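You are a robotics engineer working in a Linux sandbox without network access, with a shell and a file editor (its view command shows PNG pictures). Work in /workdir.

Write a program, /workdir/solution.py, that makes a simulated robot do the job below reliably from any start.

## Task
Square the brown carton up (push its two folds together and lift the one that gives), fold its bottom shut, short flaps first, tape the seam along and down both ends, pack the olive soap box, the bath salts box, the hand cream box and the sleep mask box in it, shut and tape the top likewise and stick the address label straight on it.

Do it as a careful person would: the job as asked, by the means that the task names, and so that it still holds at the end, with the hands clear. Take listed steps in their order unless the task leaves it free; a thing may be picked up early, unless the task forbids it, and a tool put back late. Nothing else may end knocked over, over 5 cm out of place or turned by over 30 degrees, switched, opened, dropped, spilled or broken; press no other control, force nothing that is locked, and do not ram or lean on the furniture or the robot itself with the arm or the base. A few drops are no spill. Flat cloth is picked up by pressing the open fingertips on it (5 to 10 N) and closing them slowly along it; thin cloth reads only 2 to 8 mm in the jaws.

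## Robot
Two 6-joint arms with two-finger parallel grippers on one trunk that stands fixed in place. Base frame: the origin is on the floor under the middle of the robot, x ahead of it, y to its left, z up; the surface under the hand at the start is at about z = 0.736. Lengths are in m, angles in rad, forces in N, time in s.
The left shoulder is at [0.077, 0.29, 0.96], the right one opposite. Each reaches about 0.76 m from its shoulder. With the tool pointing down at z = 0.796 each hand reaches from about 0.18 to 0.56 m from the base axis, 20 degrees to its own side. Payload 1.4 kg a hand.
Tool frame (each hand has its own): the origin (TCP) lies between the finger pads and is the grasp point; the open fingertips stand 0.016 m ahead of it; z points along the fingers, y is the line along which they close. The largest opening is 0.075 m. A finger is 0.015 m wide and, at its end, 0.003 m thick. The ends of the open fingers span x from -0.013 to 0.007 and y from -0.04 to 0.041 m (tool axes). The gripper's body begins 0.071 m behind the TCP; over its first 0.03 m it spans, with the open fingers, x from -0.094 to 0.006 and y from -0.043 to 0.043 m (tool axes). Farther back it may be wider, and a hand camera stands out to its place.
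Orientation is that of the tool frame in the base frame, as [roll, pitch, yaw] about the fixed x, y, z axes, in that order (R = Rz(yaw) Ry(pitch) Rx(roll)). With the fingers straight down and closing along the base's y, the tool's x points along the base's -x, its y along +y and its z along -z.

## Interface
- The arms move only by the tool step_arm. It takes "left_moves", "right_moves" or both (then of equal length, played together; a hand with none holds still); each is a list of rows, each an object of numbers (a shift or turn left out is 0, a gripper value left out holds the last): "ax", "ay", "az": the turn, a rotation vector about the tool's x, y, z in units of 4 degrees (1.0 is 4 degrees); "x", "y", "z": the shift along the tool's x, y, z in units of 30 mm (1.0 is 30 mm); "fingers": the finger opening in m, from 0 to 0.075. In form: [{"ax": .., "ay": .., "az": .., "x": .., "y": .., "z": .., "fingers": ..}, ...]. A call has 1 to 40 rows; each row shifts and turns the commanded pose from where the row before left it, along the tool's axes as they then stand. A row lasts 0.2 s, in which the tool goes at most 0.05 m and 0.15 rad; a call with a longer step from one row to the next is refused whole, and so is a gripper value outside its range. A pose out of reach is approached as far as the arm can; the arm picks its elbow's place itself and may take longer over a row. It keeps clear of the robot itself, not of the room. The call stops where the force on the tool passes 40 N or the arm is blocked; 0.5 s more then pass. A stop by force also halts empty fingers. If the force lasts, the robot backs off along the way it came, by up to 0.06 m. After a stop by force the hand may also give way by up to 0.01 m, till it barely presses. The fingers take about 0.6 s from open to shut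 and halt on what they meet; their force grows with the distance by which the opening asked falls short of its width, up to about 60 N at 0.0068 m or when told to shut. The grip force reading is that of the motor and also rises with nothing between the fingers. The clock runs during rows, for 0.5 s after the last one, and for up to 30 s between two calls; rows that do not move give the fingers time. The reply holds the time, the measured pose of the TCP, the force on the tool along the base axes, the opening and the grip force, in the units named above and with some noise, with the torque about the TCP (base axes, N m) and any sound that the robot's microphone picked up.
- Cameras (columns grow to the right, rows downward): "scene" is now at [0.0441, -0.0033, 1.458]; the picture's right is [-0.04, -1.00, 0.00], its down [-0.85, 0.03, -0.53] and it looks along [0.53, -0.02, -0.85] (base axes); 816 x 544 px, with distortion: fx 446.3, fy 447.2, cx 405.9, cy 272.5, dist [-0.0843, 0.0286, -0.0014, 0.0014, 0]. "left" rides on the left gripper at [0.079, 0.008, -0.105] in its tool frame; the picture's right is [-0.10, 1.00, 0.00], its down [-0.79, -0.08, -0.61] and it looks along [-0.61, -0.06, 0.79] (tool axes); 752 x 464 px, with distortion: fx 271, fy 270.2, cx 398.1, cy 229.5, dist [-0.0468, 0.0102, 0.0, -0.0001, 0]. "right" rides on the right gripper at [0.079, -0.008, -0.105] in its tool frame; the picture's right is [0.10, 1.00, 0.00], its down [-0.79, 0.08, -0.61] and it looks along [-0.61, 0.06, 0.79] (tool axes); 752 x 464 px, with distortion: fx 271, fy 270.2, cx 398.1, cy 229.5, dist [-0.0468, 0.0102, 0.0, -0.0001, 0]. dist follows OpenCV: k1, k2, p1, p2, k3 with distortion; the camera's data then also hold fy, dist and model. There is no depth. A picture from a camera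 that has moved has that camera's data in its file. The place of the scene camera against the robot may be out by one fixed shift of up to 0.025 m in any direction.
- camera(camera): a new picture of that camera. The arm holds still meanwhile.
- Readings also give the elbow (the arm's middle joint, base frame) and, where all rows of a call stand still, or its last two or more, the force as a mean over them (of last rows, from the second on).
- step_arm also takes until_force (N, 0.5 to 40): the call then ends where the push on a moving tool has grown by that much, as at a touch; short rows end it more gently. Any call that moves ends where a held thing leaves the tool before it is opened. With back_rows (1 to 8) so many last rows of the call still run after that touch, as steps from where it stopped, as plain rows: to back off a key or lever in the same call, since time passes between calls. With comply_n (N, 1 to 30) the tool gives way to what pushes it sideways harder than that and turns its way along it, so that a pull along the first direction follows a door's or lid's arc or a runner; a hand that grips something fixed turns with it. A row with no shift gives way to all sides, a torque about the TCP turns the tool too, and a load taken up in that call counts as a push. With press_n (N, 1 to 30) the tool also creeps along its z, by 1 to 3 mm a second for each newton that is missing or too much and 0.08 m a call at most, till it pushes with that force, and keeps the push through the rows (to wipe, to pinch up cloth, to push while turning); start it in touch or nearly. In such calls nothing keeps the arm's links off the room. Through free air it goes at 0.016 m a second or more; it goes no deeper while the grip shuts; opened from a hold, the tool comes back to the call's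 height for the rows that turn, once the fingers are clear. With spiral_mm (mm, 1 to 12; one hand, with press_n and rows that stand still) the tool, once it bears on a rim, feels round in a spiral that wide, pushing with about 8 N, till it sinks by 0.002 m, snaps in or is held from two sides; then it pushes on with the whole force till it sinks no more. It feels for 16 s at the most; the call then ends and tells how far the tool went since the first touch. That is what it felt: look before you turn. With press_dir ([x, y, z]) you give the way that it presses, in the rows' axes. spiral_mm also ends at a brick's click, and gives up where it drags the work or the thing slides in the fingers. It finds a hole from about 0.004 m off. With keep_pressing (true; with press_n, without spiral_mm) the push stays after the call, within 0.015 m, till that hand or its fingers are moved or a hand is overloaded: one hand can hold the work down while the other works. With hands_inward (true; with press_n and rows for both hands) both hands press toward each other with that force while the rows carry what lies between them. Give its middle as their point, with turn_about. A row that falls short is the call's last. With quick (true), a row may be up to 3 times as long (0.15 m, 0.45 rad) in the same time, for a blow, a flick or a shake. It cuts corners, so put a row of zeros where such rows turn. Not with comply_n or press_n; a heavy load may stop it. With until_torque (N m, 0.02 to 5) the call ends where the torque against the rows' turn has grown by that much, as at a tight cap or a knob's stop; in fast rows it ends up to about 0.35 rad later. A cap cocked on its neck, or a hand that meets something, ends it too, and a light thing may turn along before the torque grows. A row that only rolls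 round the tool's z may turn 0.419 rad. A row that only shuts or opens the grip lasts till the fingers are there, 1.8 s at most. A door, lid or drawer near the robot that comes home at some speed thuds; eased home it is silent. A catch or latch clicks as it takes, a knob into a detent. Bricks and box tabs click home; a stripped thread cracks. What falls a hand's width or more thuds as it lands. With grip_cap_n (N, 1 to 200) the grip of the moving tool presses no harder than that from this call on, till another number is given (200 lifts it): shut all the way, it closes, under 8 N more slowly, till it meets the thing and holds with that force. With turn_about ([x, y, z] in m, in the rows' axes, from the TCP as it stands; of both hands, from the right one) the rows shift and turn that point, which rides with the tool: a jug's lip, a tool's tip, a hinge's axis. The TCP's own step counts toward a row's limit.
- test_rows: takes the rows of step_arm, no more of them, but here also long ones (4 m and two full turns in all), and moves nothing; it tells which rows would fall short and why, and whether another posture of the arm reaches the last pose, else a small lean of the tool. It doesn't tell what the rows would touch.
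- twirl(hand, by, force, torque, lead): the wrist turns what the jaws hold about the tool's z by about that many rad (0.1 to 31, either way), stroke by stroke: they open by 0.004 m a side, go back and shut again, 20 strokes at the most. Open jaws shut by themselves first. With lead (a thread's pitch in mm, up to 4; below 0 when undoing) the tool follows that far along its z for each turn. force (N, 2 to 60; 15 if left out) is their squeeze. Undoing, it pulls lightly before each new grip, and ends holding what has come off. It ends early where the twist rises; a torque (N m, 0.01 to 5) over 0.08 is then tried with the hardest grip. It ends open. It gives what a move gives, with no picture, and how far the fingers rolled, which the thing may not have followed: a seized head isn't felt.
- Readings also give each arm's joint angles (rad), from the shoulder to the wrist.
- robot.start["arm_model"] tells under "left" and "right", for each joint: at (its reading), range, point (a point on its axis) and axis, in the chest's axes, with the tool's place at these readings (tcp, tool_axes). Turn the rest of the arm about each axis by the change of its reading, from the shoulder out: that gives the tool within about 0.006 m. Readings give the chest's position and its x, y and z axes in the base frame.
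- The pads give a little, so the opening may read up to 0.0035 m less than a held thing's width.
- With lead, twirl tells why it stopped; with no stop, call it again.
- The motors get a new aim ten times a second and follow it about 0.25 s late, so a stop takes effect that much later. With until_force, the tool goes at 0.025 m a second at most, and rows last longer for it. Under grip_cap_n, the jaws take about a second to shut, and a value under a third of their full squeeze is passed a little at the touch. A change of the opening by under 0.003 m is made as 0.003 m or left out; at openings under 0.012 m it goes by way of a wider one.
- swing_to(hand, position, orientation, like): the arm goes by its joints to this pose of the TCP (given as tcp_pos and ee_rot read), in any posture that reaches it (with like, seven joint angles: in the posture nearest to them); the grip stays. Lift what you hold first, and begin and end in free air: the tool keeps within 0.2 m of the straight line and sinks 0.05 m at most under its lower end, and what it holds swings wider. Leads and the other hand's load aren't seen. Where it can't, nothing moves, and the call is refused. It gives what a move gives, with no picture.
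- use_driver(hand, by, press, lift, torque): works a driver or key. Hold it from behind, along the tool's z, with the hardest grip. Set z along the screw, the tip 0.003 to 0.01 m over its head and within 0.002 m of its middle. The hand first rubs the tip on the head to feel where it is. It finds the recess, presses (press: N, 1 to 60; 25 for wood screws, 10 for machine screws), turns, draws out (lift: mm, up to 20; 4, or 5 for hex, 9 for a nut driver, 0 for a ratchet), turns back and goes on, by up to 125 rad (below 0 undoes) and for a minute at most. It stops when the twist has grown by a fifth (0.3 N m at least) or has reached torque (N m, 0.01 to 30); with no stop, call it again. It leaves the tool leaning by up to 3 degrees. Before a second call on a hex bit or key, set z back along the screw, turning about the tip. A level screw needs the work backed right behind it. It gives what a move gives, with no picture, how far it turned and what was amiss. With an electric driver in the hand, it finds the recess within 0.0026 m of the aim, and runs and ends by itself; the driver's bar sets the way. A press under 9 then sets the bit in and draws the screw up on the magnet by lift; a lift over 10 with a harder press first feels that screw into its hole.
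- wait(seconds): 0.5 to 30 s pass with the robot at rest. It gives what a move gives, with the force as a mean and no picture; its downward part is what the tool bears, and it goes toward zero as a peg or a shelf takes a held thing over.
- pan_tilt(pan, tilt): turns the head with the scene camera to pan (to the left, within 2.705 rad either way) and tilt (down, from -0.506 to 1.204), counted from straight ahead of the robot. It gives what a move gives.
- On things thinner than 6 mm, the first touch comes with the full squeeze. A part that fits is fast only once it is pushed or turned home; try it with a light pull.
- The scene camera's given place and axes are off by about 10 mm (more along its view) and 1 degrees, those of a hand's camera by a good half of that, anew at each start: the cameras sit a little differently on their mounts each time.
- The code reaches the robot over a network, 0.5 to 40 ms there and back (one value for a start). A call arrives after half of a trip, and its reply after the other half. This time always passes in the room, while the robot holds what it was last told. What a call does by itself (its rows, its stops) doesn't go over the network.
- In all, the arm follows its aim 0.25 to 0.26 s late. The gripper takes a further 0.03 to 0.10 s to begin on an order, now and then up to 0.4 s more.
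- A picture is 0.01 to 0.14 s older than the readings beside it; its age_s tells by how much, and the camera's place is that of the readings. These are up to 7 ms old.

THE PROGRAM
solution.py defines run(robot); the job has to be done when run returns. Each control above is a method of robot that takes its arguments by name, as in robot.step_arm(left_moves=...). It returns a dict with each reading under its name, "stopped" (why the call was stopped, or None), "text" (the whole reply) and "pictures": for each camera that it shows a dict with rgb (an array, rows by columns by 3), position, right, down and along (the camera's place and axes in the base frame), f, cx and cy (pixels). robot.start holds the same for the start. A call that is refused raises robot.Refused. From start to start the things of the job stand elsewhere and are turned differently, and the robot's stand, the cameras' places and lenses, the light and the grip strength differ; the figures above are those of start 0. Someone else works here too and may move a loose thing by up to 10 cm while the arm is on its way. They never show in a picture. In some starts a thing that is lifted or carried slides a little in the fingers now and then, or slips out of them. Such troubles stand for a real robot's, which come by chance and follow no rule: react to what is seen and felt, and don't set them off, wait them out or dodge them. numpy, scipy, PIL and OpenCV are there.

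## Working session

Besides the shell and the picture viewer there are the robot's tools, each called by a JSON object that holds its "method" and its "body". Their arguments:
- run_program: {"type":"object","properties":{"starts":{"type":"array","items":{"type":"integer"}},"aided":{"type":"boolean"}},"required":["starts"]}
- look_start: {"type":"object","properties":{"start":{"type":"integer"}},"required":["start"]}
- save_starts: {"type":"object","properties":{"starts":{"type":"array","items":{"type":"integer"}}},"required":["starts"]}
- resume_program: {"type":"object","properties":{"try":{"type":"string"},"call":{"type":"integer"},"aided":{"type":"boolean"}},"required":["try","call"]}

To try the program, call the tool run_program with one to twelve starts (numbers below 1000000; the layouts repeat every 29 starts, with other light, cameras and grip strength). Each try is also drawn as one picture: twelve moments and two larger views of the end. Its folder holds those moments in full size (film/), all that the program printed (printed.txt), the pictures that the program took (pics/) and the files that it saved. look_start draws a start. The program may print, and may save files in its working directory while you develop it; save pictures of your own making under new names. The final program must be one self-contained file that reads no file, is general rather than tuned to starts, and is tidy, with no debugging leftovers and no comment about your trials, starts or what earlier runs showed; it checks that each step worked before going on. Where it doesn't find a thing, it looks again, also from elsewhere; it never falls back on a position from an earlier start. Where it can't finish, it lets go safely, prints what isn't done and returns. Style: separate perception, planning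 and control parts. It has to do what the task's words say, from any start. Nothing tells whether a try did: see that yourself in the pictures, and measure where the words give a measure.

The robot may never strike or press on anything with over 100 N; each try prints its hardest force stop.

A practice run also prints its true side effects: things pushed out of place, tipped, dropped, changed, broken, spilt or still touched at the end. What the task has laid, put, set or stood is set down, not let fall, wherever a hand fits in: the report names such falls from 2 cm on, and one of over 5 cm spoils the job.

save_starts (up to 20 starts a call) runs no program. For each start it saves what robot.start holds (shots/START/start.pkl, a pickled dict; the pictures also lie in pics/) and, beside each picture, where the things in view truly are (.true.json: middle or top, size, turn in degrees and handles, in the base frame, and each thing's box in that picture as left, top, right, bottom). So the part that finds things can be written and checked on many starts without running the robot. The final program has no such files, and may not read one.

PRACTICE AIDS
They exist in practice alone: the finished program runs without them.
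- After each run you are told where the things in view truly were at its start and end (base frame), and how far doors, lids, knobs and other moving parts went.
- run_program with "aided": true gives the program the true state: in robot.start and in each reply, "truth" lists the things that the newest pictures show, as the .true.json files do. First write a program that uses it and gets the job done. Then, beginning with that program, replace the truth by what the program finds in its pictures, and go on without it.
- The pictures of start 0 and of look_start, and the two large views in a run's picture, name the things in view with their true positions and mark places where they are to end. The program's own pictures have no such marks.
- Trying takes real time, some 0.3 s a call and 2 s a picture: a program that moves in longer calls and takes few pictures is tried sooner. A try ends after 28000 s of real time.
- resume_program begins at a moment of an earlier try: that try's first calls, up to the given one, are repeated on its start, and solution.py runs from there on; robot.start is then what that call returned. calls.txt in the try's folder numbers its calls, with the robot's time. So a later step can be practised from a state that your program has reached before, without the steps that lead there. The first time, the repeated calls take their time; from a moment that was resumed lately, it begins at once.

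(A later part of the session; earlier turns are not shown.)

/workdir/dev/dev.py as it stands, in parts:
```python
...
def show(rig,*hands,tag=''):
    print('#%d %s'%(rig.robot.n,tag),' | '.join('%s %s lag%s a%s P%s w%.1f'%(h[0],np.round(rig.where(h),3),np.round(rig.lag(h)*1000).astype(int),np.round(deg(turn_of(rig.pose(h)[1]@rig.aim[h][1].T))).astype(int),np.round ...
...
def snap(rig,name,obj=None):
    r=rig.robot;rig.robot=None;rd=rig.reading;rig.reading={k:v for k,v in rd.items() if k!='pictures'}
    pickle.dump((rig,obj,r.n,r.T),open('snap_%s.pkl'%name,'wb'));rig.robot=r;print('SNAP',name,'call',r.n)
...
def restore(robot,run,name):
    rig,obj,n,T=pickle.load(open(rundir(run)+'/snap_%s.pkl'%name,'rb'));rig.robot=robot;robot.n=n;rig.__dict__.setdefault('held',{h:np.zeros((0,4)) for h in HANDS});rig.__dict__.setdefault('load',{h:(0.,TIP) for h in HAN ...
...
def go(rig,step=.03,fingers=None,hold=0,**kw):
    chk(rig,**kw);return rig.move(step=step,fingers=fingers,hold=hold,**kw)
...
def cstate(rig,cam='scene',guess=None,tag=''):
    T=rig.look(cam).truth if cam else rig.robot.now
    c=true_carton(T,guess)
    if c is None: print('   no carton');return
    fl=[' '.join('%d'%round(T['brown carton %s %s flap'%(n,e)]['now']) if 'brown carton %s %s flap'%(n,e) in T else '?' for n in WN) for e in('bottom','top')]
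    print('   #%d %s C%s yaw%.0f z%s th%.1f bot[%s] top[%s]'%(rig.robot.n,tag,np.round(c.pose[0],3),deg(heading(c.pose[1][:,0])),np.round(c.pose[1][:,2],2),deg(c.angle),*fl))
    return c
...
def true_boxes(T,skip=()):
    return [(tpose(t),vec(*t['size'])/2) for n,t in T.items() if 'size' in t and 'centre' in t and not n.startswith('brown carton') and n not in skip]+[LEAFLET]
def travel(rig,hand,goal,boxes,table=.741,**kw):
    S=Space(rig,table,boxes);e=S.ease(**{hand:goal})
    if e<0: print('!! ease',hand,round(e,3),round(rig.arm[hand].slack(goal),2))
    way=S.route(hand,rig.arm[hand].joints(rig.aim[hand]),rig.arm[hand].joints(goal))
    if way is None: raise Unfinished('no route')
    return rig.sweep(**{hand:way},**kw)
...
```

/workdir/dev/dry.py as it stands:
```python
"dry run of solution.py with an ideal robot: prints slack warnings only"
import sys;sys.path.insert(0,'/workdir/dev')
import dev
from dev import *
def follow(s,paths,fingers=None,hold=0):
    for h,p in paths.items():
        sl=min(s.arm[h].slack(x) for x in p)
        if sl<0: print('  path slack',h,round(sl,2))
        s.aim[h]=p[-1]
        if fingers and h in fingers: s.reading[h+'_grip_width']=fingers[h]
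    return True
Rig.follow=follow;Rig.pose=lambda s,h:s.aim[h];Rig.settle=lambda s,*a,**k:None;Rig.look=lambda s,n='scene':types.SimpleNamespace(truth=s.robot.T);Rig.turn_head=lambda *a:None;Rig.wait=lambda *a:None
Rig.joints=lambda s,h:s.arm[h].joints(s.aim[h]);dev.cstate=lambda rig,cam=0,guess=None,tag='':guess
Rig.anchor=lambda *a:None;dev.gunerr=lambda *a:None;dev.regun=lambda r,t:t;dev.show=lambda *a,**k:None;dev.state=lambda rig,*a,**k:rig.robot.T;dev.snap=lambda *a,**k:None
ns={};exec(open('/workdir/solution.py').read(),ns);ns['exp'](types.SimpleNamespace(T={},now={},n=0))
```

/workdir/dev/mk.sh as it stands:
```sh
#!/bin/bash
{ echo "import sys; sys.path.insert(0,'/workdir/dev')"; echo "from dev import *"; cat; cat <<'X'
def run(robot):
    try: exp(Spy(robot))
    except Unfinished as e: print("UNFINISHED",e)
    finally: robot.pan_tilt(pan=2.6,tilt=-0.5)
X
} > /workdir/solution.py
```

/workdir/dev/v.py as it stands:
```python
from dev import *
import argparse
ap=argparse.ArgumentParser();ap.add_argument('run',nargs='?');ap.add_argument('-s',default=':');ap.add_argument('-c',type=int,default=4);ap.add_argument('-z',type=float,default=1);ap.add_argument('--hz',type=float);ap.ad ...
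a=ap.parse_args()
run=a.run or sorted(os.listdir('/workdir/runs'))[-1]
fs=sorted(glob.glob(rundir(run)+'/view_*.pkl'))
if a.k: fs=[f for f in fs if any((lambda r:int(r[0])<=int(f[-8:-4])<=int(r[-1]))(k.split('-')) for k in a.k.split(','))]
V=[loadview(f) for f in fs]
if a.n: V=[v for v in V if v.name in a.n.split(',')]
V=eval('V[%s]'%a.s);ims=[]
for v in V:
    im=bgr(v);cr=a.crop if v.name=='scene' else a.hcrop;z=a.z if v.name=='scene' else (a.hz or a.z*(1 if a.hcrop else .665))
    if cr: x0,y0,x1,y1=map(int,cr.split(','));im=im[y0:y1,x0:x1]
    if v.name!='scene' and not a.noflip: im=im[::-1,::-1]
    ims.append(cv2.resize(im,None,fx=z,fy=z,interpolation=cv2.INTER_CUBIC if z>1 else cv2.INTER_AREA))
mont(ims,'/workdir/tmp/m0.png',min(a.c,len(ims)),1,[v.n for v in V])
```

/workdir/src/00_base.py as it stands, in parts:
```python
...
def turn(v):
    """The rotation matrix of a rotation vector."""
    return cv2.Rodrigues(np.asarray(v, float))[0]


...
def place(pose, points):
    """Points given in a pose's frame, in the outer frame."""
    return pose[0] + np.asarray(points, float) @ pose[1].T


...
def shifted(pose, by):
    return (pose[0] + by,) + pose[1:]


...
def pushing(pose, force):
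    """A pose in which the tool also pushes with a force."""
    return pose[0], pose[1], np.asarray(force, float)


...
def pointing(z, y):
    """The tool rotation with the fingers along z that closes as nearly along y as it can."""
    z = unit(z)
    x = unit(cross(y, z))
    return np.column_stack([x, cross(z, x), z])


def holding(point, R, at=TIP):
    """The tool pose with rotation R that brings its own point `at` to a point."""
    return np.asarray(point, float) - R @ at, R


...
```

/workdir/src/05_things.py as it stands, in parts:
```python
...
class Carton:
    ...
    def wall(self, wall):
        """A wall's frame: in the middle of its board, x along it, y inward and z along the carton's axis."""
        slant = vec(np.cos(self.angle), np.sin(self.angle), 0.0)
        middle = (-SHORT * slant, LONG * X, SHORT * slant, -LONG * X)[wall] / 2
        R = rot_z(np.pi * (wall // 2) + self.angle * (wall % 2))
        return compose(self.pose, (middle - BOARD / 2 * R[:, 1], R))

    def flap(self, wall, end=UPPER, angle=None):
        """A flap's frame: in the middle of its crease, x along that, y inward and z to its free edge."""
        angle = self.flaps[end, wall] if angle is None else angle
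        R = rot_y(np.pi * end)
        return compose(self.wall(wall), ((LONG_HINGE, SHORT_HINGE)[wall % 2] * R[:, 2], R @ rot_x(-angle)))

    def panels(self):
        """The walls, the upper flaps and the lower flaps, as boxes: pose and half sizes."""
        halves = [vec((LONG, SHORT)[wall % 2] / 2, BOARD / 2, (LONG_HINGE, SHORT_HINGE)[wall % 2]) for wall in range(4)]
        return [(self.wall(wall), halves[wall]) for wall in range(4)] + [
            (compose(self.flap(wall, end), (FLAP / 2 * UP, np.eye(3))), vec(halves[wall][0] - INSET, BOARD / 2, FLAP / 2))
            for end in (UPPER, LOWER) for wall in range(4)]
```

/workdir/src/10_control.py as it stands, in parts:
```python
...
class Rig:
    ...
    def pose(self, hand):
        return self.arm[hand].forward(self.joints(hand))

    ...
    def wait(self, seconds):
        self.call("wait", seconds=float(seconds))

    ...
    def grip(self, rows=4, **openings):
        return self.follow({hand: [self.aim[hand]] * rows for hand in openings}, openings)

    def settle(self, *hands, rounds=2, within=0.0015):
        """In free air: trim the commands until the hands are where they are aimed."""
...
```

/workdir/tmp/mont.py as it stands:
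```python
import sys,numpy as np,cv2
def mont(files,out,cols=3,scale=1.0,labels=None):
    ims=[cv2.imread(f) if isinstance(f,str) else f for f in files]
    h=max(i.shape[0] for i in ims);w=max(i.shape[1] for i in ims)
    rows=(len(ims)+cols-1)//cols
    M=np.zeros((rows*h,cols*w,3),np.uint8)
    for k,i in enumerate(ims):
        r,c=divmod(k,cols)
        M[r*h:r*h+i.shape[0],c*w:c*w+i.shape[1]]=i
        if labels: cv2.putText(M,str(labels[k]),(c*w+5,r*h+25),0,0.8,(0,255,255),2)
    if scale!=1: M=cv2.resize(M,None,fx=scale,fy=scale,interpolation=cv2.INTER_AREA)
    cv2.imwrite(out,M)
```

```bash
cd /workdir && dev/mk.sh <<'E'
import time
def exp(robot):
    rig,(F,c)=restore(robot,'033','one');table=F[0][2];c.angle=SQUARE
    cr=c.flap(RIGHT,UPPER,0);R=rig.aim['right'][1];w=.05
    def P(a,lean,r):
        Q=turn(cr[1][:,0]*rad(lean))@R
        out=-np.sign(Q[:,1]@cr[1][:,1]);f=c.flap(RIGHT,UPPER,rad(a));rig.point['right']=vec(0,out*w/2,.016)
        return holding(place(f,(0,-BOARD/2,r)),Q,rig.point['right']),f[1][:,1]
    def to(*A,N=0,r=.06):
        go(rig,step=.008,right=[pushing(P(a,10,r)[0],N*P(a,10,r)[1]) for a in A]);show(rig,'right');return cstate(rig,None,guess=c)
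    to(90,N=3);to(110,N=4);to(130,N=4);to(90,60,30)
    for n in (1,2,4):
        to(60,90,110,N=4);t=time.time()
        for i in range(n): rig.wait(30)
        print('real',time.time()-t);to(90,70,45)
    rig.wait(30);cstate(rig,guess=c)
E
```

```text
(no output)
```

{"method": "resume_program", "body": {"try": "033_start14", "call": 156, "aided": true}}

```text
start 14: the program ran to its end; ended at 588 s after 20 calls; force stops 0; side effects: supply carton left bottom is still touched; picture: runs/034_start14/film.png
truly, at the start (base frame, m): brown carton middle [0.415, -0.135, 0.743], turned -92.0 degrees; olive soap box middle [0.365, 0.076, 0.757], turned 79.0 degrees; brown carton inside top [0.371, -0.133, 0.824], turned -92.0 degrees; bath salts box middle [0.437, 0.221, 0.763], turned 77.0 degrees; hand cream box middle [0.474, 0.082, 0.757], turned 60.0 degrees; sleep mask box middle [0.337, 0.208, 0.755], turned 159.0 degrees; address label middle [0.608, 0.067, 0.816], turned -90.0 degrees; brown carton left bottom flap middle [0.329, -0.101, 0.749], turned to 0.0 degrees (shut 90.0, open 0.0); brown carton front bottom flap middle [0.324, -0.131, 0.743], turned to 0.0 degrees (shut 90.0, open 0.0); brown carton left wall middle [0.416, -0.104, 0.749], turned to 2.0 degrees (shut 90.0, open 0.0); brown carton back bottom flap middle [0.318, -0.291, 0.752], turned to 0.0 degrees (shut 90.0, open 0.0); brown carton back wall middle [0.409, -0.294, 0.752], turned to 178.0 degrees (shut 90.0, open 0.0); brown carton left top flap middle [0.504, -0.108, 0.749], turned to 0.0 degrees (shut 90.0, open 0.0); twine spool middle [0.407, 0.32, 0.786], turned -87.0 degrees; brown carton front top flap middle [0.507, -0.138, 0.743], turned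 to 0.0 degrees (shut 90.0, open 0.0); brown carton back top flap middle [0.5, -0.298, 0.752], turned to 0.0 degrees (shut 90.0, open 0.0)
truly, at the end (base frame, m): brown carton middle [0.292, -0.145, 0.88], turned -93.0 degrees; olive soap box middle [0.365, 0.076, 0.757], turned 79.0 degrees; brown carton inside top [0.376, -0.149, 0.919], turned -93.0 degrees; bath salts box middle [0.437, 0.221, 0.763], turned 77.0 degrees; hand cream box middle [0.474, 0.082, 0.757], turned 60.0 degrees; sleep mask box middle [0.337, 0.208, 0.755], turned 159.0 degrees; address label middle [0.608, 0.067, 0.817], turned -90.0 degrees; brown carton left bottom flap middle [0.385, -0.011, 0.953], turned to -38.3 degrees (shut 90.0, open 0.0); brown carton right bottom flap middle [0.373, -0.229, 0.948], turned to 48.3 degrees (shut 90.0, open 0.0); brown carton back bottom flap middle [0.462, -0.151, 0.96], turned to -1.4 degrees (shut 90.0, open 0.0); brown carton front bottom flap middle [0.298, -0.145, 0.971], turned to 0.1 degrees (shut 90.0, open 0.0); brown carton left wall middle [0.379, -0.036, 0.874], turned to 91.0 degrees (shut 90.0, open 0.0); brown carton right wall middle [0.368, -0.259, 0.874], turned to 91.0 degrees (shut 90.0, open 0.0); brown carton back wall middle [0.455, -0.151, 0.869], turned to 89.0 degrees (shut 90.0, open 0.0); brown carton left top flap middle [0.374, -0.035, 0.787], turned to -0.5 degrees (shut 90.0, open 0.0); brown carton right top flap middle [0.362, -0.259, 0.787], turned to 0.6 degrees (shut 90.0, open 0.0)
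truly, parts that move: brown carton left bottom flap turns from 90 (shut) to 0 (open) degrees: 0 at the start, -38.3 to 0 on the way, -38.3 at the end; brown carton front bottom flap turns from 90 (shut) to 0 (open) degrees: 0 at the start, 0 to 0.1 on the way, 0.1 at the end; brown carton left wall turns from 90 (shut) to 0 (open) degrees: 2 at the start, 2 to 91.4 on the way, 91 at the end; brown carton back bottom flap turns from 90 (shut) to 0 (open) degrees: 0 at the start, -9.9 to 0.7 on the way, -1.4 at the end; brown carton back wall turns from 90 (shut) to 0 (open) degrees: 178 at the start, 88.6 to 178 on the way, 89 at the end; brown carton left top flap turns from 90 (shut) to 0 (open) degrees: 0 at the start, -0.5 to 0 on the way, -0.5 at the end; brown carton front top flap turns from 90 (shut) to 0 (open) degrees: 0 at the start, 0 to 0 on the way, 0 at the end; brown carton back top flap turns from 90 (shut) to 0 (open) degrees: 0 at the start, 0 to 18 on the way, 16.4 at the end
#157  r [ 0.381 -0.217  0.939] lag[ -3 -14  18] a[-3 -2  1] P[  0   6 -11] w50.3
   #157  C[ 0.384 -0.147  0.872] yaw-91 z[ 0. -0.  1.] th90.3 bot[0 67 -2 -37] top[? 0 ? 0]
#158  r [ 0.401 -0.214  0.93 ] lag[18 -8 30] a[-2 -7  1] P[ -1   4 -17] w50.3
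   #158  C[ 0.394 -0.147  0.872] yaw-88 z[ 0.01 -0.    1.  ] th87.9 bot[0 77 -1 -37] top[? 0 12 ?]
#159  r [ 0.409 -0.215  0.923] lag[25  0 42] a[  0 -10   2] P[  0   3 -20] w49.6
   #159  C[ 0.4   -0.148  0.871] yaw-87 z[ 0.02 -0.    1.  ] th87.6 bot[0 82 1 -36] top[? 0 18 ?]
#160  r [ 0.38  -0.227  0.982] lag[-3  8 10] a[ 2 -1  0] P[ 0  0 -2] w50.3
   #160  C[ 0.384 -0.148  0.873] yaw-90 z[ 0.02 -0.    1.  ] th89.5 bot[0 42 -2 -38] top[? 0 ? 0]
#161  r [ 0.404 -0.2    0.929] lag[21  6 29] a[ 2 -7  1] P[ -1   2 -15] w50.0
   #161  C[ 0.393 -0.147  0.871] yaw-87 z[0.03 0.   1.  ] th87.4 bot[0 80 -2 -37] top[? 0 18 ?]
real 64.27480745315552
#163  r [ 0.382 -0.215  0.974] lag[-2  7 11] a[ 2 -1  1] P[ 0  1 -3] w50.3
   #163  C[ 0.381 -0.148  0.872] yaw-91 z[0.03 0.   1.  ] th90.3 bot[0 46 -1 -38] top[? 0 ? 0]
#164  r [ 0.411 -0.199  0.928] lag[27  7 28] a[ 2 -9  2] P[ -2   2 -14] w50.0
   #164  C[ 0.385 -0.148  0.872] yaw-89 z[ 0.05 -0.    1.  ] th88.6 bot[0 82 -9 -37] top[? 0 17 ?]
real 118.49573373794556
#167  r [ 0.382 -0.215  0.973] lag[-1  7 10] a[ 2 -1  1] P[ 0  1 -3] w50.3
   #167  C[ 0.376 -0.148  0.873] yaw-93 z[ 0.05 -0.    1.  ] th91.1 bot[0 48 -1 -38] top[? 0 ? 0]
#168  r [ 0.41  -0.199  0.93 ] lag[26  7 29] a[ 2 -9  1] P[ -2   2 -15] w50.0
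   #168  C[ 0.379 -0.148  0.873] yaw-91 z[ 0.06 -0.    1.  ] th89.9 bot[0 81 -10 -37] top[? 1 17 ?]
real 240.59078526496887
#173  r [ 0.381 -0.216  0.974] lag[-2  6 11] a[ 2 -2  0] P[ 0  1 -3] w50.3
   #173  C[ 0.372 -0.147  0.874] yaw-94 z[ 0.06 -0.    1.  ] th91.4 bot[0 48 -1 -38] top[? 1 ? 0]
   #175  C[ 0.373 -0.148  0.874] yaw-93 z[ 0.07 -0.    1.  ] th91.0 bot[0 48 -1 -38] top[? 1 ? 0]
```

```bash
cd /workdir && dev/mk.sh <<'E'
def exp(robot):
    rig,(F,c)=restore(robot,'033','one');table=F[0][2];c.angle=SQUARE
    cr=c.flap(RIGHT,UPPER,0);R=rig.aim['right'][1];w=.05
    def P(a,lean,r):
        Q=turn(cr[1][:,0]*rad(lean))@R
        out=-np.sign(Q[:,1]@cr[1][:,1]);f=c.flap(RIGHT,UPPER,rad(a));rig.point['right']=vec(0,out*w/2,.016)
        return holding(place(f,(-.035,-BOARD/2,r)),Q,rig.point['right']),f[1][:,1]
    def to(*A,N=0,r=.06):
        go(rig,step=.008,right=[pushing(P(a,5,r)[0],N*P(a,5,r)[1]) for a in A]);show(rig,'right');return cstate(rig,None,guess=c)
    go(rig,right=shifted(rig.aim['right'],UP*.04+vec(0,-.02,0)))
    to(30);to(60);to(90);to(110,N=2);to(130,N=3);to(150,N=3);cstate(rig,guess=c);to(120,90,60,30)
E
```

```text
(no output)
```

{"method": "resume_program", "body": {"try": "033_start14", "call": 156, "aided": true}}

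```text
start 14: the program ran to its end; ended at 334 s after 10 calls; force stops 0; side effects: supply carton left bottom is still touched; picture: runs/035_start14/film.png
truly, at the start (base frame, m): brown carton middle [0.415, -0.135, 0.743], turned -92.0 degrees; olive soap box middle [0.365, 0.076, 0.757], turned 79.0 degrees; brown carton inside top [0.371, -0.133, 0.824], turned -92.0 degrees; bath salts box middle [0.437, 0.221, 0.763], turned 77.0 degrees; hand cream box middle [0.474, 0.082, 0.757], turned 60.0 degrees; sleep mask box middle [0.337, 0.208, 0.755], turned 159.0 degrees; address label middle [0.608, 0.067, 0.816], turned -90.0 degrees; brown carton left bottom flap middle [0.329, -0.101, 0.749], turned to 0.0 degrees (shut 90.0, open 0.0); brown carton front bottom flap middle [0.324, -0.131, 0.743], turned to 0.0 degrees (shut 90.0, open 0.0); brown carton left wall middle [0.416, -0.104, 0.749], turned to 2.0 degrees (shut 90.0, open 0.0); brown carton back bottom flap middle [0.318, -0.291, 0.752], turned to 0.0 degrees (shut 90.0, open 0.0); brown carton back wall middle [0.409, -0.294, 0.752], turned to 178.0 degrees (shut 90.0, open 0.0); brown carton left top flap middle [0.504, -0.108, 0.749], turned to 0.0 degrees (shut 90.0, open 0.0); twine spool middle [0.407, 0.32, 0.786], turned -87.0 degrees; brown carton front top flap middle [0.507, -0.138, 0.743], turned to 0.0 degrees (shut 90.0, open 0.0); brown carton back top flap middle [0.5, -0.298, 0.752], turned to 0.0 degrees (shut 90.0, open 0.0)
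truly, at the end (base frame, m): brown carton middle [0.311, -0.153, 0.873], turned -86.0 degrees; olive soap box middle [0.365, 0.076, 0.757], turned 79.0 degrees; brown carton inside top [0.393, -0.148, 0.917], turned -86.0 degrees; bath salts box middle [0.437, 0.221, 0.763], turned 77.0 degrees; hand cream box middle [0.474, 0.082, 0.757], turned 60.0 degrees; sleep mask box middle [0.337, 0.208, 0.755], turned 159.0 degrees; address label middle [0.608, 0.067, 0.817], turned -90.0 degrees; brown carton left bottom flap middle [0.385, -0.014, 0.951], turned to -37.7 degrees (shut 90.0, open 0.0); brown carton front bottom flap middle [0.311, -0.153, 0.964], turned to 0.1 degrees (shut 90.0, open 0.0); brown carton right bottom flap middle [0.399, -0.224, 0.931], turned to 73.1 degrees (shut 90.0, open 0.0); brown carton left wall middle [0.385, -0.039, 0.872], turned to 87.4 degrees (shut 90.0, open 0.0); brown carton back bottom flap middle [0.475, -0.149, 0.964], turned to -0.3 degrees (shut 90.0, open 0.0); brown carton right wall middle [0.401, -0.263, 0.873], turned to 87.4 degrees (shut 90.0, open 0.0); brown carton back wall middle [0.475, -0.149, 0.873], turned to 92.6 degrees (shut 90.0, open 0.0); brown carton left top flap middle [0.385, -0.039, 0.785], turned to -0.1 degrees (shut 90.0, open 0.0); brown carton front top flap middle [0.312, -0.153, 0.781], turned to 0.8 degrees (shut 90.0, open 0.0)
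truly, parts that move: brown carton left bottom flap turns from 90 (shut) to 0 (open) degrees: 0 at the start, -37.8 to 0 on the way, -37.7 at the end; brown carton front bottom flap turns from 90 (shut) to 0 (open) degrees: 0 at the start, 0 to 0.1 on the way, 0.1 at the end; brown carton left wall turns from 90 (shut) to 0 (open) degrees: 2 at the start, 2 to 92.9 on the way, 87.4 at the end; brown carton back bottom flap turns from 90 (shut) to 0 (open) degrees: 0 at the start, -0.3 to 0 on the way, -0.3 at the end; brown carton back wall turns from 90 (shut) to 0 (open) degrees: 178 at the start, 87.1 to 178 on the way, 92.6 at the end; brown carton left top flap turns from 90 (shut) to 0 (open) degrees: 0 at the start, -0.1 to 0 on the way, -0.1 at the end; brown carton front top flap turns from 90 (shut) to 0 (open) degrees: 0 at the start, 0 to 0.8 on the way, 0.8 at the end; brown carton back top flap turns from 90 (shut) to 0 (open) degrees: 0 at the start, 0 to 0 on the way, 0 at the end
#158  r [ 0.349 -0.227  0.976] lag[1 7 4] a[ 2 -1  1] P[ 0  0 -1] w50.3
   #158  C[ 0.382 -0.148  0.873] yaw-92 z[0. 0. 1.] th91.4 bot[0 34 0 -37] top[? 0 ? 0]
#159  r [ 0.348 -0.208  0.958] lag[-1  4  7] a[2 0 0] P[ 0  1 -3] w50.3
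   #159  C[ 0.382 -0.148  0.873] yaw-92 z[-0.  0.  1.] th91.6 bot[0 55 0 -37] top[1 ? ? 0]
#160  r [ 0.348 -0.196  0.931] lag[-1  7 10] a[ 2 -1  0] P[ 0  1 -4] w50.3
   #160  C[ 0.381 -0.148  0.872] yaw-92 z[-0. -0.  1.] th91.6 bot[0 81 0 -37] top[1 0 ? ?]
#161  r [ 0.348 -0.198  0.906] lag[-1  8  6] a[2 0 1] P[ 0  0 -3] w50.3
   #161  C[ 0.381 -0.148  0.872] yaw-92 z[-0. -0.  1.] th91.6 bot[0 104 0 -37] top[1 0 ? ?]
#162  r [ 0.347 -0.208  0.886] lag[-1  8  4] a[2 0 1] P[ 0 -2 -3] w50.0
   #162  C[ 0.382 -0.149  0.872] yaw-92 z[ 0. -0.  1.] th92.1 bot[0 123 0 -38] top[1 0 ? ?]
#163  r [ 0.348 -0.223  0.872] lag[-1  8  4] a[2 0 1] P[ 0 -3 -1] w50.0
   #163  C[ 0.382 -0.151  0.872] yaw-92 z[0. 0. 1.] th92.9 bot[0 140 0 -38] top[1 0 ? ?]
   #164  C[ 0.382 -0.151  0.872] yaw-92 z[0. 0. 1.] th92.9 bot[0 140 0 -38] top[1 0 ? ?]
#165  r [ 0.346 -0.227  0.975] lag[-2  8  3] a[2 0 1] P[0 0 0] w50.3
   #165  C[ 0.393 -0.151  0.873] yaw-86 z[-0.  0.  1.] th87.4 bot[0 73 0 -38] top[1 ? ? 0]
```

```bash
cd /workdir && cat >> dev/dev.py <<'E'
def press(rig,h,c,wall,A,R,r=.06,along=0.,N=3.,end=UPPER):
    out=[]
    for a in np.atleast_1d(A):
        f=c.flap(wall,end,rad(a));out.append(pushing(holding(place(f,(along,-BOARD/2,r)),R,rig.point[h]),N*f[1][:,1]))
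    return out
def arc(a,b): return np.linspace(a,b,2+int(abs(b-a)/15))
def leaning(c,h,lean,fwd=0.,y='long',flip=1):
    "hand from its own end of the carton, leaning outward; closing along the long or short axis"
    W=c.wall(END_WALL[h])[1];z=W[:,1]*np.tan(rad(lean))-UP+c.pose[1][:,1]*np.tan(rad(fwd))
    return pointing(z,-c.pose[1][:,0] if y=='long' else -W[:,0]*flip)
E
dev/mk.sh <<'E'
def exp(robot):
    rig,(F,c)=restore(robot,'033','one');table=F[0][2];O=true_boxes(robot.T);c.angle=SQUARE;w=.04
    def st(cam=None): show(rig);return cstate(rig,cam,guess=c)
    RR=leaning(c,'right',10,5);RL=leaning(c,'left',30,5)
    rig.point['right']=vec(0,-.025,.016);rig.point['left']=vec(0,w/2,.016)
    go(rig,step=.008,right=press(rig,'right',c,RIGHT,65,rig.aim['right'][1],.05,0,3))
    go(rig,step=.008,fingers=dict(left=w),left=press(rig,'left',c,LEFT,arc(-15,60),RL,.06,.0,1.5));st('scene')
    go(rig,step=.01,right=press(rig,'right',c,RIGHT,25,RR,.06,0,0)+press(rig,'right',c,RIGHT,[25,45,60],RR,.06,-.035,1));st()
    go(rig,step=.01,left=press(rig,'left',c,LEFT,[40,15],RL,.06,0,0)+[shifted(press(rig,'left',c,LEFT,15,RL,.06,0.035,0)[0],vec(0,.03,.02))])
    go(rig,step=.008,right=press(rig,'right',c,RIGHT,arc(60,135),RR,.06,-.035),hold=10);st()
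    go(rig,step=.015,fingers=dict(right=0.05),right=press(rig,'right',c,RIGHT,arc(120,-10),RR,.065,-.035,0));
    RL=leaning(c,'left',20,5)
    go(rig,step=.008,left=press(rig,'left',c,LEFT,arc(15,130),RL,.06,.035),hold=10);st('scene')
    go(rig,step=.015,left=press(rig,'left',c,LEFT,arc(120,0),RL,.065,.035,0));rig.grip(left=0,right=0);c=st()
    rig.point=dict(left=TIP,right=TIP);snap(rig,'shorts',(F,c))
    RL=leaning(c,'left',40,20,'short');RR=leaning(c,'right',30,0,'short',-1)
    travel(rig,'left',press(rig,'left',c,NEAR,-25,RL,.07,-.07,0)[0],O+c.panels())
    H=lambda z:holding(place(c.pose,(-.045,.03,SHORT_HINGE+z)),RR)
    travel(rig,'right',H(.05),O+c.panels());rig.settle(*HANDS);go(rig,step=.01,right=pushing(H(-.018),-3*UP));st('scene')
    go(rig,step=.008,left=press(rig,'left',c,NEAR,arc(-10,40),RL,.065,-.08,1.5));st()
    go(rig,step=.008,left=press(rig,'left',c,NEAR,arc(50,80),RL,.05,-.08,4));st('scene');snap(rig,'near',(F,c))
E
python3 dev/dry.py
```

```text
(no output)
```

```bash
cd /workdir && dev/mk.sh <<'E'
def exp(robot):
    rig,(F,c)=restore(robot,'033','one');table=F[0][2];O=true_boxes(robot.T);c.angle=SQUARE;w=.035
    def st(cam=None): show(rig);return cstate(rig,cam,guess=c)
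    RL=leaning(c,'left',30,25);RR=leaning(c,'right',30,0,'short',-1)
    rig.point['right']=vec(0,-.025,.016);rig.point['left']=vec(0,w/2,.016)
    go(rig,step=.008,right=press(rig,'right',c,RIGHT,75,leaning(c,'right',25,20),.05,0,3))
    go(rig,step=.008,fingers=dict(left=w),left=press(rig,'left',c,LEFT,arc(-15,80),RL,.055,-.02,2));st('scene')
    rig.point=dict(left=TIP,right=TIP)
    go(rig,step=.012,fingers=dict(left=0,right=0),left=press(rig,'left',c,LEFT,100,RL,.045,.02,4),right=press(rig,'right',c,RIGHT,100,RR,.06,.02,3));st('scene')
    H=lambda x,z:pushing(holding(place(c.pose,(x,.03,SHORT_HINGE+z)),RR),-3*UP)
    go(rig,step=.01,right=[H(0,.0),H(-.045,-.002),H(-.045,-.015)]);st('scene')
    go(rig,step=.02,left=shifted(rig.aim['left'][:2],vec(0,.07,.1)));c=st();snap(rig,'shorts',(F,c))
    RL=leaning(c,'left',40,20,'short')
    travel(rig,'left',press(rig,'left',c,NEAR,-25,RL,.07,-.08,0)[0],O+c.panels())
    go(rig,step=.008,left=press(rig,'left',c,NEAR,arc(-10,40),RL,.065,-.08,1.5));st()
    go(rig,step=.008,left=press(rig,'left',c,NEAR,arc(50,80),RL,.05,-.08,4));st('scene');snap(rig,'near',(F,c))
E
python3 dev/dry.py
```

```text
(no output)
```

{"method": "resume_program", "body": {"try": "033_start14", "call": 156, "aided": true}}

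```text
start 14: the program ran to its end; ended at 350 s after 13 calls; force stops 0; side effects: supply carton right bottom is still touched; supply carton front bottom is still touched; picture: runs/036_start14/film.png
truly, at the start (base frame, m): brown carton middle [0.415, -0.135, 0.743], turned -92.0 degrees; olive soap box middle [0.365, 0.076, 0.757], turned 79.0 degrees; brown carton inside top [0.371, -0.133, 0.824], turned -92.0 degrees; bath salts box middle [0.437, 0.221, 0.763], turned 77.0 degrees; hand cream box middle [0.474, 0.082, 0.757], turned 60.0 degrees; sleep mask box middle [0.337, 0.208, 0.755], turned 159.0 degrees; address label middle [0.608, 0.067, 0.816], turned -90.0 degrees; brown carton left bottom flap middle [0.329, -0.101, 0.749], turned to 0.0 degrees (shut 90.0, open 0.0); brown carton front bottom flap middle [0.324, -0.131, 0.743], turned to 0.0 degrees (shut 90.0, open 0.0); brown carton left wall middle [0.416, -0.104, 0.749], turned to 2.0 degrees (shut 90.0, open 0.0); brown carton back bottom flap middle [0.318, -0.291, 0.752], turned to 0.0 degrees (shut 90.0, open 0.0); brown carton back wall middle [0.409, -0.294, 0.752], turned to 178.0 degrees (shut 90.0, open 0.0); brown carton left top flap middle [0.504, -0.108, 0.749], turned to 0.0 degrees (shut 90.0, open 0.0); twine spool middle [0.407, 0.32, 0.786], turned -87.0 degrees; brown carton front top flap middle [0.507, -0.138, 0.743], turned to 0.0 degrees (shut 90.0, open 0.0); brown carton back top flap middle [0.5, -0.298, 0.752], turned to 0.0 degrees (shut 90.0, open 0.0)
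truly, at the end (base frame, m): brown carton middle [0.328, -0.132, 0.872], turned -89.0 degrees; olive soap box middle [0.365, 0.076, 0.757], turned 79.0 degrees; brown carton inside top [0.41, -0.131, 0.917], turned -89.0 degrees; bath salts box middle [0.437, 0.221, 0.763], turned 77.0 degrees; hand cream box middle [0.474, 0.082, 0.757], turned 60.0 degrees; address label middle [0.608, 0.067, 0.817], turned -90.0 degrees; brown carton left bottom flap middle [0.41, -0.049, 0.943], turned to 54.6 degrees (shut 90.0, open 0.0); brown carton back bottom flap middle [0.492, -0.123, 0.964], turned to -0.7 degrees (shut 90.0, open 0.0); brown carton right bottom flap middle [0.409, -0.199, 0.921], turned to 87.7 degrees (shut 90.0, open 0.0); brown carton back wall middle [0.491, -0.123, 0.872], turned to 87.7 degrees (shut 90.0, open 0.0); brown carton front bottom flap middle [0.332, -0.132, 0.964], turned to 5.3 degrees (shut 90.0, open 0.0); brown carton left wall middle [0.408, -0.015, 0.872], turned to 92.3 degrees (shut 90.0, open 0.0); brown carton right wall middle [0.412, -0.239, 0.872], turned to 92.3 degrees (shut 90.0, open 0.0); brown carton back top flap middle [0.49, -0.123, 0.781], turned to 1.5 degrees (shut 90.0, open 0.0); brown carton left top flap middle [0.408, -0.015, 0.785], turned to -0.1 degrees (shut 90.0, open 0.0); brown carton front top flap middle [0.328, -0.132, 0.781], turned to -0.4 degrees (shut 90.0, open 0.0)
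truly, parts that move: brown carton left bottom flap turns from 90 (shut) to 0 (open) degrees: 0 at the start, -37 to 99.2 on the way, 54.6 at the end; brown carton front bottom flap turns from 90 (shut) to 0 (open) degrees: 0 at the start, -0.7 to 5.3 on the way, 5.3 at the end; brown carton left wall turns from 90 (shut) to 0 (open) degrees: 2 at the start, 2 to 92.3 on the way, 92.3 at the end; brown carton back bottom flap turns from 90 (shut) to 0 (open) degrees: 0 at the start, -0.7 to 0 on the way, -0.7 at the end; brown carton back wall turns from 90 (shut) to 0 (open) degrees: 178 at the start, 87.7 to 178 on the way, 87.7 at the end; brown carton left top flap turns from 90 (shut) to 0 (open) degrees: 0 at the start, -0.1 to 0 on the way, -0.1 at the end; brown carton front top flap turns from 90 (shut) to 0 (open) degrees: 0 at the start, -0.4 to 0 on the way, -0.4 at the end; brown carton back top flap turns from 90 (shut) to 0 (open) degrees: 0 at the start, 0 to 1.5 on the way, 1.5 at the end
#158  l [ 0.403 -0.076  0.939] lag[-1 16  9] a[1 0 2] P[ 1 -6 -7] w35.2 | r [ 0.383 -0.216  0.938] lag[-1 -1  4] a[ 0 -1  1] P[ 0  3 -4] w50.3
   #159  C[ 0.388 -0.143  0.872] yaw-91 z[-0.  0.  1.] th87.4 bot[0 69 -1 69] top[? 0 ? 0]
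#160  l [ 0.382 -0.089  0.928] lag[19 -5 15] a[-4 -4  3] P[-4  1 -4] w0.0 | r [ 0.388 -0.193  0.927] lag[-15  11  16] a[4 3 1] P[ 3  1 -7] w0.0
   #161  C[ 0.384 -0.148  0.872] yaw-92 z[ 0. -0.  1.] th87.6 bot[-1 86 -1 86] top[? 0 ? 0]
#162  l [ 0.371 -0.077  0.915] lag[7 6 2] a[ 0 -1  2] P[-2 -1 -4] w0.0 | r [ 0.408 -0.103  0.909] lag[-6  3  5] a[0 1 1] P[ 1  2 -2] w0.0
   #163  C[ 0.389 -0.13   0.872] yaw-80 z[0. 0. 1.] th87.6 bot[-1 88 -1 99] top[? ? 0 0]
#164  l [ 0.356 -0.017  1.011] lag[-8 -3 -2] a[-1  1  0] P[0 0 1] w0.0 | r [ 0.408 -0.103  0.909] lag[-6  3  6] a[0 1 1] P[ 1  2 -2] w0.0
   #164  C[ 0.389 -0.129  0.872] yaw-80 z[ 0. -0.  1.] th87.6 bot[-1 88 -1 55] top[? ? 0 0]
SNAP shorts call 164
#166  l [ 0.323 -0.055  0.969] lag[-11   0  -5] a[-1  2 -1] P[2 0 0] w0.0 | r [ 0.413 -0.102  0.91 ] lag[-1  4  6] a[ 1 -1  1] P[ 0  1 -2] w0.0
   #166  C[ 0.407 -0.127  0.872] yaw-88 z[ 0. -0.  1.] th92.3 bot[4 88 -1 55] top[? ? 1 0]
#167  l [ 0.322 -0.044  0.913] lag[-20  10 -20] a[ 2  4 -1] P[ 1  0 -1] w0.0 | r [ 0.415 -0.102  0.91 ] lag[1 5 7] a[ 1 -1  1] P[-1  1 -2] w0.0
   #168  C[ 0.41  -0.127  0.872] yaw-89 z[ 0. -0.  1.] th92.3 bot[5 88 -1 55] top[? ? 2 0]
SNAP near call 168
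```

```bash
cd /workdir && python3 dev/v.py -c 4 --crop 280,80,600,360
```

```text
(no output)
```

View /workdir/tmp/m0.png

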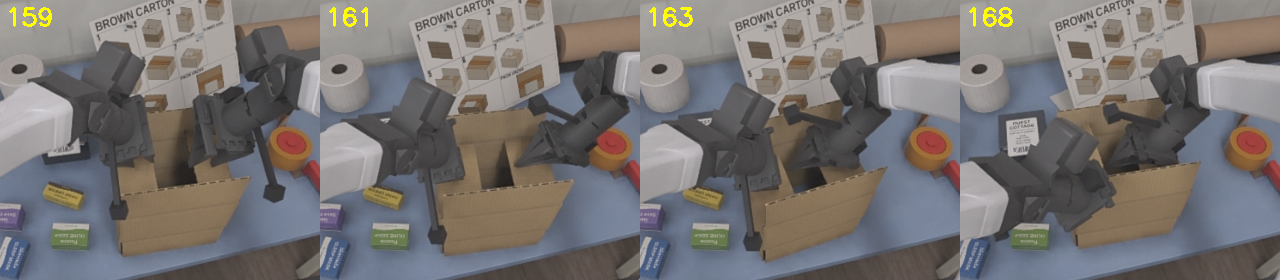

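```bash
cd /workdir && dev/mk.sh <<'E'
def exp(robot):
    rig,(F,c)=restore(robot,'036','shorts');table=F[0][2];O=true_boxes(robot.T)
    def st(cam=None): show(rig);return cstate(rig,cam,guess=c)
    def off(h,v): go(rig,step=.02,**{h:shifted(rig.aim[h][:2],vec(*v))})
    off('right',(0,-.02,.13));c=st()
    R={h:leaning(c,h,35,0,'short') for h in HANDS}
    P=lambda A,N:{h:press(rig,h,c,END_WALL[h],A,R[h],.055,.02,N) for h in HANDS}
    for h in HANDS[::-1]: travel(rig,h,P(25,0)[h][0],O+c.panels())
    rig.settle(*HANDS)
    go(rig,step=.01,**P(arc(45,110),4));st();go(rig,step=.01,hold=8,**P(arc(120,135),4));st('scene')
    go(rig,step=.02,**P(arc(120,20),0));c=st('scene')
    RL=leaning(c,'left',40,20,'short');RR=leaning(c,'right',30,0,'short',-1)
    travel(rig,'left',press(rig,'left',c,NEAR,-25,RL,.07,-.08,0)[0],O+c.panels())
    H=lambda z:holding(place(c.pose,(-.05,.03,SHORT_HINGE+z)),RR)
    travel(rig,'right',H(.05),O+c.panels());rig.settle(*HANDS);go(rig,step=.01,right=pushing(H(-.02),-3*UP));st('scene');snap(rig,'held',(F,c))
    go(rig,step=.008,left=press(rig,'left',c,NEAR,arc(-10,40),RL,.06,-.08,2));st()
    go(rig,step=.008,left=press(rig,'left',c,NEAR,arc(50,70),RL,.06,-.08,4));st('scene')
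    off('right',(0.005,-.03,.13));c2=st();go(rig,step=.008,left=press(rig,'left',c,NEAR,[80,90],RL,.06,-.08,8));c=st('scene');snap(rig,'near',(F,c))
    RR=leaning(c,'right',50,-15,'short')
    travel(rig,'right',press(rig,'right',c,FAR,-25,RR,.07,-.02,0)[0],O+c.panels());rig.settle('right')
    go(rig,step=.008,right=press(rig,'right',c,FAR,arc(-10,40),RR,.06,-.02,2));st('scene')
    go(rig,step=.008,right=press(rig,'right',c,FAR,arc(50,90),RR,.06,-.02,7));c=st('scene');snap(rig,'far',(F,c))
E
python3 dev/dry.py
```

```text
!! ease right -0.047 -0.47
  path slack right -0.47
!! slack right -0.48 [ 0.491 -0.147  0.992] [   8.   62.   14.  119.   41. -101.]
!! slack right -0.36 [ 0.478 -0.15   0.993] [   8.   54.   29.  112.   41. -101.]
!! slack right -0.25 [ 0.465 -0.152  0.992] [   8.   47.   43.  106.   41. -102.]
!! slack right -0.17 [ 0.453 -0.154  0.987] [   8.   42.   52.  101.   41. -102.]
!! slack right -0.09 [ 0.442 -0.156  0.98 ] [   8.   38.   60.   97.   41. -102.]
  path slack right -0.49
!! slack right -0.04 [ 0.434 -0.157  0.973] [   7.   35.   66.   94.   41. -102.]
  path slack right -0.07
```

{"method": "resume_program", "body": {"try": "036_start14", "call": 164, "aided": true}}

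```text
start 14: the program ran to its end; ended at 395 s after 30 calls; force stops 0; side effects: supply carton front bottom is still touched; picture: runs/037_start14/film.png
truly, at the start (base frame, m): brown carton middle [0.415, -0.135, 0.743], turned -92.0 degrees; olive soap box middle [0.365, 0.076, 0.757], turned 79.0 degrees; brown carton inside top [0.371, -0.133, 0.824], turned -92.0 degrees; bath salts box middle [0.437, 0.221, 0.763], turned 77.0 degrees; hand cream box middle [0.474, 0.082, 0.757], turned 60.0 degrees; sleep mask box middle [0.337, 0.208, 0.755], turned 159.0 degrees; address label middle [0.608, 0.067, 0.816], turned -90.0 degrees; brown carton left bottom flap middle [0.329, -0.101, 0.749], turned to 0.0 degrees (shut 90.0, open 0.0); brown carton front bottom flap middle [0.324, -0.131, 0.743], turned to 0.0 degrees (shut 90.0, open 0.0); brown carton left wall middle [0.416, -0.104, 0.749], turned to 2.0 degrees (shut 90.0, open 0.0); brown carton back bottom flap middle [0.318, -0.291, 0.752], turned to 0.0 degrees (shut 90.0, open 0.0); brown carton back wall middle [0.409, -0.294, 0.752], turned to 178.0 degrees (shut 90.0, open 0.0); brown carton left top flap middle [0.504, -0.108, 0.749], turned to 0.0 degrees (shut 90.0, open 0.0); twine spool middle [0.407, 0.32, 0.786], turned -87.0 degrees; brown carton front top flap middle [0.507, -0.138, 0.743], turned to 0.0 degrees (shut 90.0, open 0.0); brown carton back top flap middle [0.5, -0.298, 0.752], turned to 0.0 degrees (shut 90.0, open 0.0)
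truly, at the end (base frame, m): brown carton middle [0.346, -0.113, 0.872], turned -97.0 degrees; olive soap box middle [0.365, 0.076, 0.757], turned 79.0 degrees; brown carton inside top [0.427, -0.123, 0.917], turned -97.0 degrees; bath salts box middle [0.437, 0.221, 0.763], turned 77.0 degrees; hand cream box middle [0.474, 0.082, 0.757], turned 60.0 degrees; address label middle [0.608, 0.067, 0.817], turned -90.0 degrees; brown carton right bottom flap middle [0.419, -0.197, 0.926], turned to 80.7 degrees (shut 90.0, open 0.0); brown carton back bottom flap middle [0.508, -0.139, 0.964], turned to -0.8 degrees (shut 90.0, open 0.0); brown carton left bottom flap middle [0.435, -0.055, 0.925], turned to 81.4 degrees (shut 90.0, open 0.0); brown carton front bottom flap middle [0.349, -0.113, 0.964], turned to 3.7 degrees (shut 90.0, open 0.0); brown carton right wall middle [0.412, -0.237, 0.872], turned to 88.1 degrees (shut 90.0, open 0.0); brown carton left wall middle [0.441, -0.015, 0.872], turned to 88.1 degrees (shut 90.0, open 0.0); brown carton back wall middle [0.508, -0.139, 0.872], turned to 91.9 degrees (shut 90.0, open 0.0); brown carton front top flap middle [0.346, -0.113, 0.781], turned to -0.3 degrees (shut 90.0, open 0.0); brown carton left top flap middle [0.441, -0.015, 0.785], turned to -0.1 degrees (shut 90.0, open 0.0); brown carton right top flap middle [0.412, -0.237, 0.785], turned to 0.2 degrees (shut 90.0, open 0.0)
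truly, parts that move: brown carton left bottom flap turns from 90 (shut) to 0 (open) degrees: 0 at the start, -37 to 146.3 on the way, 81.4 at the end; brown carton front bottom flap turns from 90 (shut) to 0 (open) degrees: 0 at the start, -0.7 to 4.2 on the way, 3.7 at the end; brown carton left wall turns from 90 (shut) to 0 (open) degrees: 2 at the start, 2 to 90.6 on the way, 88.1 at the end; brown carton back bottom flap turns from 90 (shut) to 0 (open) degrees: 0 at the start, -0.8 to 0 on the way, -0.8 at the end; brown carton back wall turns from 90 (shut) to 0 (open) degrees: 178 at the start, 89.4 to 178 on the way, 91.9 at the end; brown carton left top flap turns from 90 (shut) to 0 (open) degrees: 0 at the start, -0.1 to 0 on the way, -0.1 at the end; brown carton front top flap turns from 90 (shut) to 0 (open) degrees: 0 at the start, -0.3 to 1.5 on the way, -0.3 at the end; brown carton back top flap turns from 90 (shut) to 0 (open) degrees: 0 at the start, 0 to 1.9 on the way, 1.9 at the end
 bot[-1 50 -1 55] top[2 ? ? 0]
#170  l [ 0.359 -0.07   0.897] lag[ 2  3 -5] a[1 0 1] P[-1  2 -1] w0.0 | r [ 0.419 -0.188  0.899] lag[-3 -3 -3] a[-1  0  0] P[ 0 -1 -4] w0.0
   #170  C[ 0.389 -0.125  0.872] yaw-80 z[-0.  0.  1.] th87.6 bot[-1 119 -1 119] top[? 0 ? 0]
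#171  l [ 0.356 -0.057  0.875] lag[ 1  5 -6] a[1 1 0] P[ 0  3 -1] w0.0 | r [ 0.42  -0.2    0.878] lag[-4 -3 -4] a[-1  1  0] P[ 1 -3 -3] w0.0
   #172  C[ 0.389 -0.125  0.872] yaw-80 z[-0.  0.  1.] th87.5 bot[-1 145 -1 146] top[? 0 ? 0]
#173  l [ 0.356 -0.038  0.973] lag[4 1 2] a[ 0 -1  0] P[0 0 1] w0.0 | r [ 0.424 -0.222  0.968] lag[-2 -2 -4] a[-1  1  0] P[0 0 0] w0.0
   #174  C[ 0.391 -0.131  0.872] yaw-82 z[0. 0. 1.] th87.6 bot[-1 81 -1 82] top[? 0 ? 0]
#179  l [ 0.267 -0.062  0.98 ] lag[-1  1 -6] a[1 0 0] P[-2  2  4] w0.0 | r [ 0.414 -0.077  0.903] lag[1 0 4] a[-1  0  0] P[ 0  0 -1] w0.0
   #180  C[ 0.391 -0.131  0.872] yaw-82 z[0. 0. 1.] th87.6 bot[-1 95 -1 108] top[? ? 0 0]
SNAP held call 180
#181  l [ 0.332 -0.052  0.973] lag[-3  2  3] a[0 0 0] P[ 2  0 -1] w0.0 | r [ 0.42  -0.077  0.902] lag[6 1 4] a[ 0 -1  0] P[ 0  0 -1] w0.0
   #181  C[ 0.411 -0.127  0.872] yaw-92 z[0. 0. 1.] th89.7 bot[4 96 -1 108] top[? ? 1 0]
#182  l [ 0.347 -0.04   0.935] lag[ -7  11 -10] a[3 2 0] P[ 1  0 -1] w0.0 | r [ 0.42  -0.077  0.902] lag[6 0 3] a[ 0 -1  0] P[-1  0 -1] w0.0
   #183  C[ 0.423 -0.127  0.872] yaw-96 z[0. 0. 1.] th89.1 bot[2 96 -1 108] top[0 ? ? 0]
#184  l [ 0.347 -0.04   0.935] lag[ -7  11 -10] a[3 2 0] P[ 1  0 -1] w0.0 | r [ 0.42  -0.108  1.036] lag[ 1 -1  8] a[ 1 -1  0] P[0 1 0] w0.0
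   #184  C[ 0.423 -0.127  0.872] yaw-96 z[-0.  0.  1.] th88.9 bot[2 81 -1 81] top[0 ? ? 0]
#185  l [ 0.346 -0.034  0.907] lag[-12  17 -18] a[4 3 0] P[ 0 -1 -5] w0.0 | r [ 0.42  -0.108  1.036] lag[ 1 -1  8] a[ 1 -1  0] P[0 0 0] w0.0
   #186  C[ 0.427 -0.126  0.872] yaw-97 z[-0.  0.  1.] th88.1 bot[4 81 -1 81] top[0 ? ? 0]
SNAP near call 186
!! ease right -0.024 -0.24
!! slack right -0.01 [ 0.518 -0.173  0.992] [  4.  48.  40.  92.  40. -82.]
#190  l [ 0.346 -0.034  0.907] lag[-12  17 -18] a[4 3 0] P[ 0 -1 -4] w0.0 | r [ 0.451 -0.157  1.006] lag[-18  -3  36] a[-1  4  0] P[-2 -1  0] w0.0
   #191  C[ 0.427 -0.126  0.872] yaw-97 z[0. 0. 1.] th88.1 bot[4 81 -1 81] top[0 ? ? 0]
#192  l [ 0.346 -0.034  0.907] lag[-12  17 -18] a[4 3 0] P[ 0 -1 -4] w0.0 | r [ 0.425 -0.166  0.942] lag[-21 -14  17] a[-5  8  0] P[0 0 0] w0.0
   #193  C[ 0.427 -0.126  0.872] yaw-97 z[0. 0. 1.] th88.1 bot[4 81 -1 81] top[0 ? ? 0]
SNAP far call 193
```

```bash
cd /workdir && python3 dev/v.py -c 4 --crop 280,80,600,360
```

```text
(no output)
```

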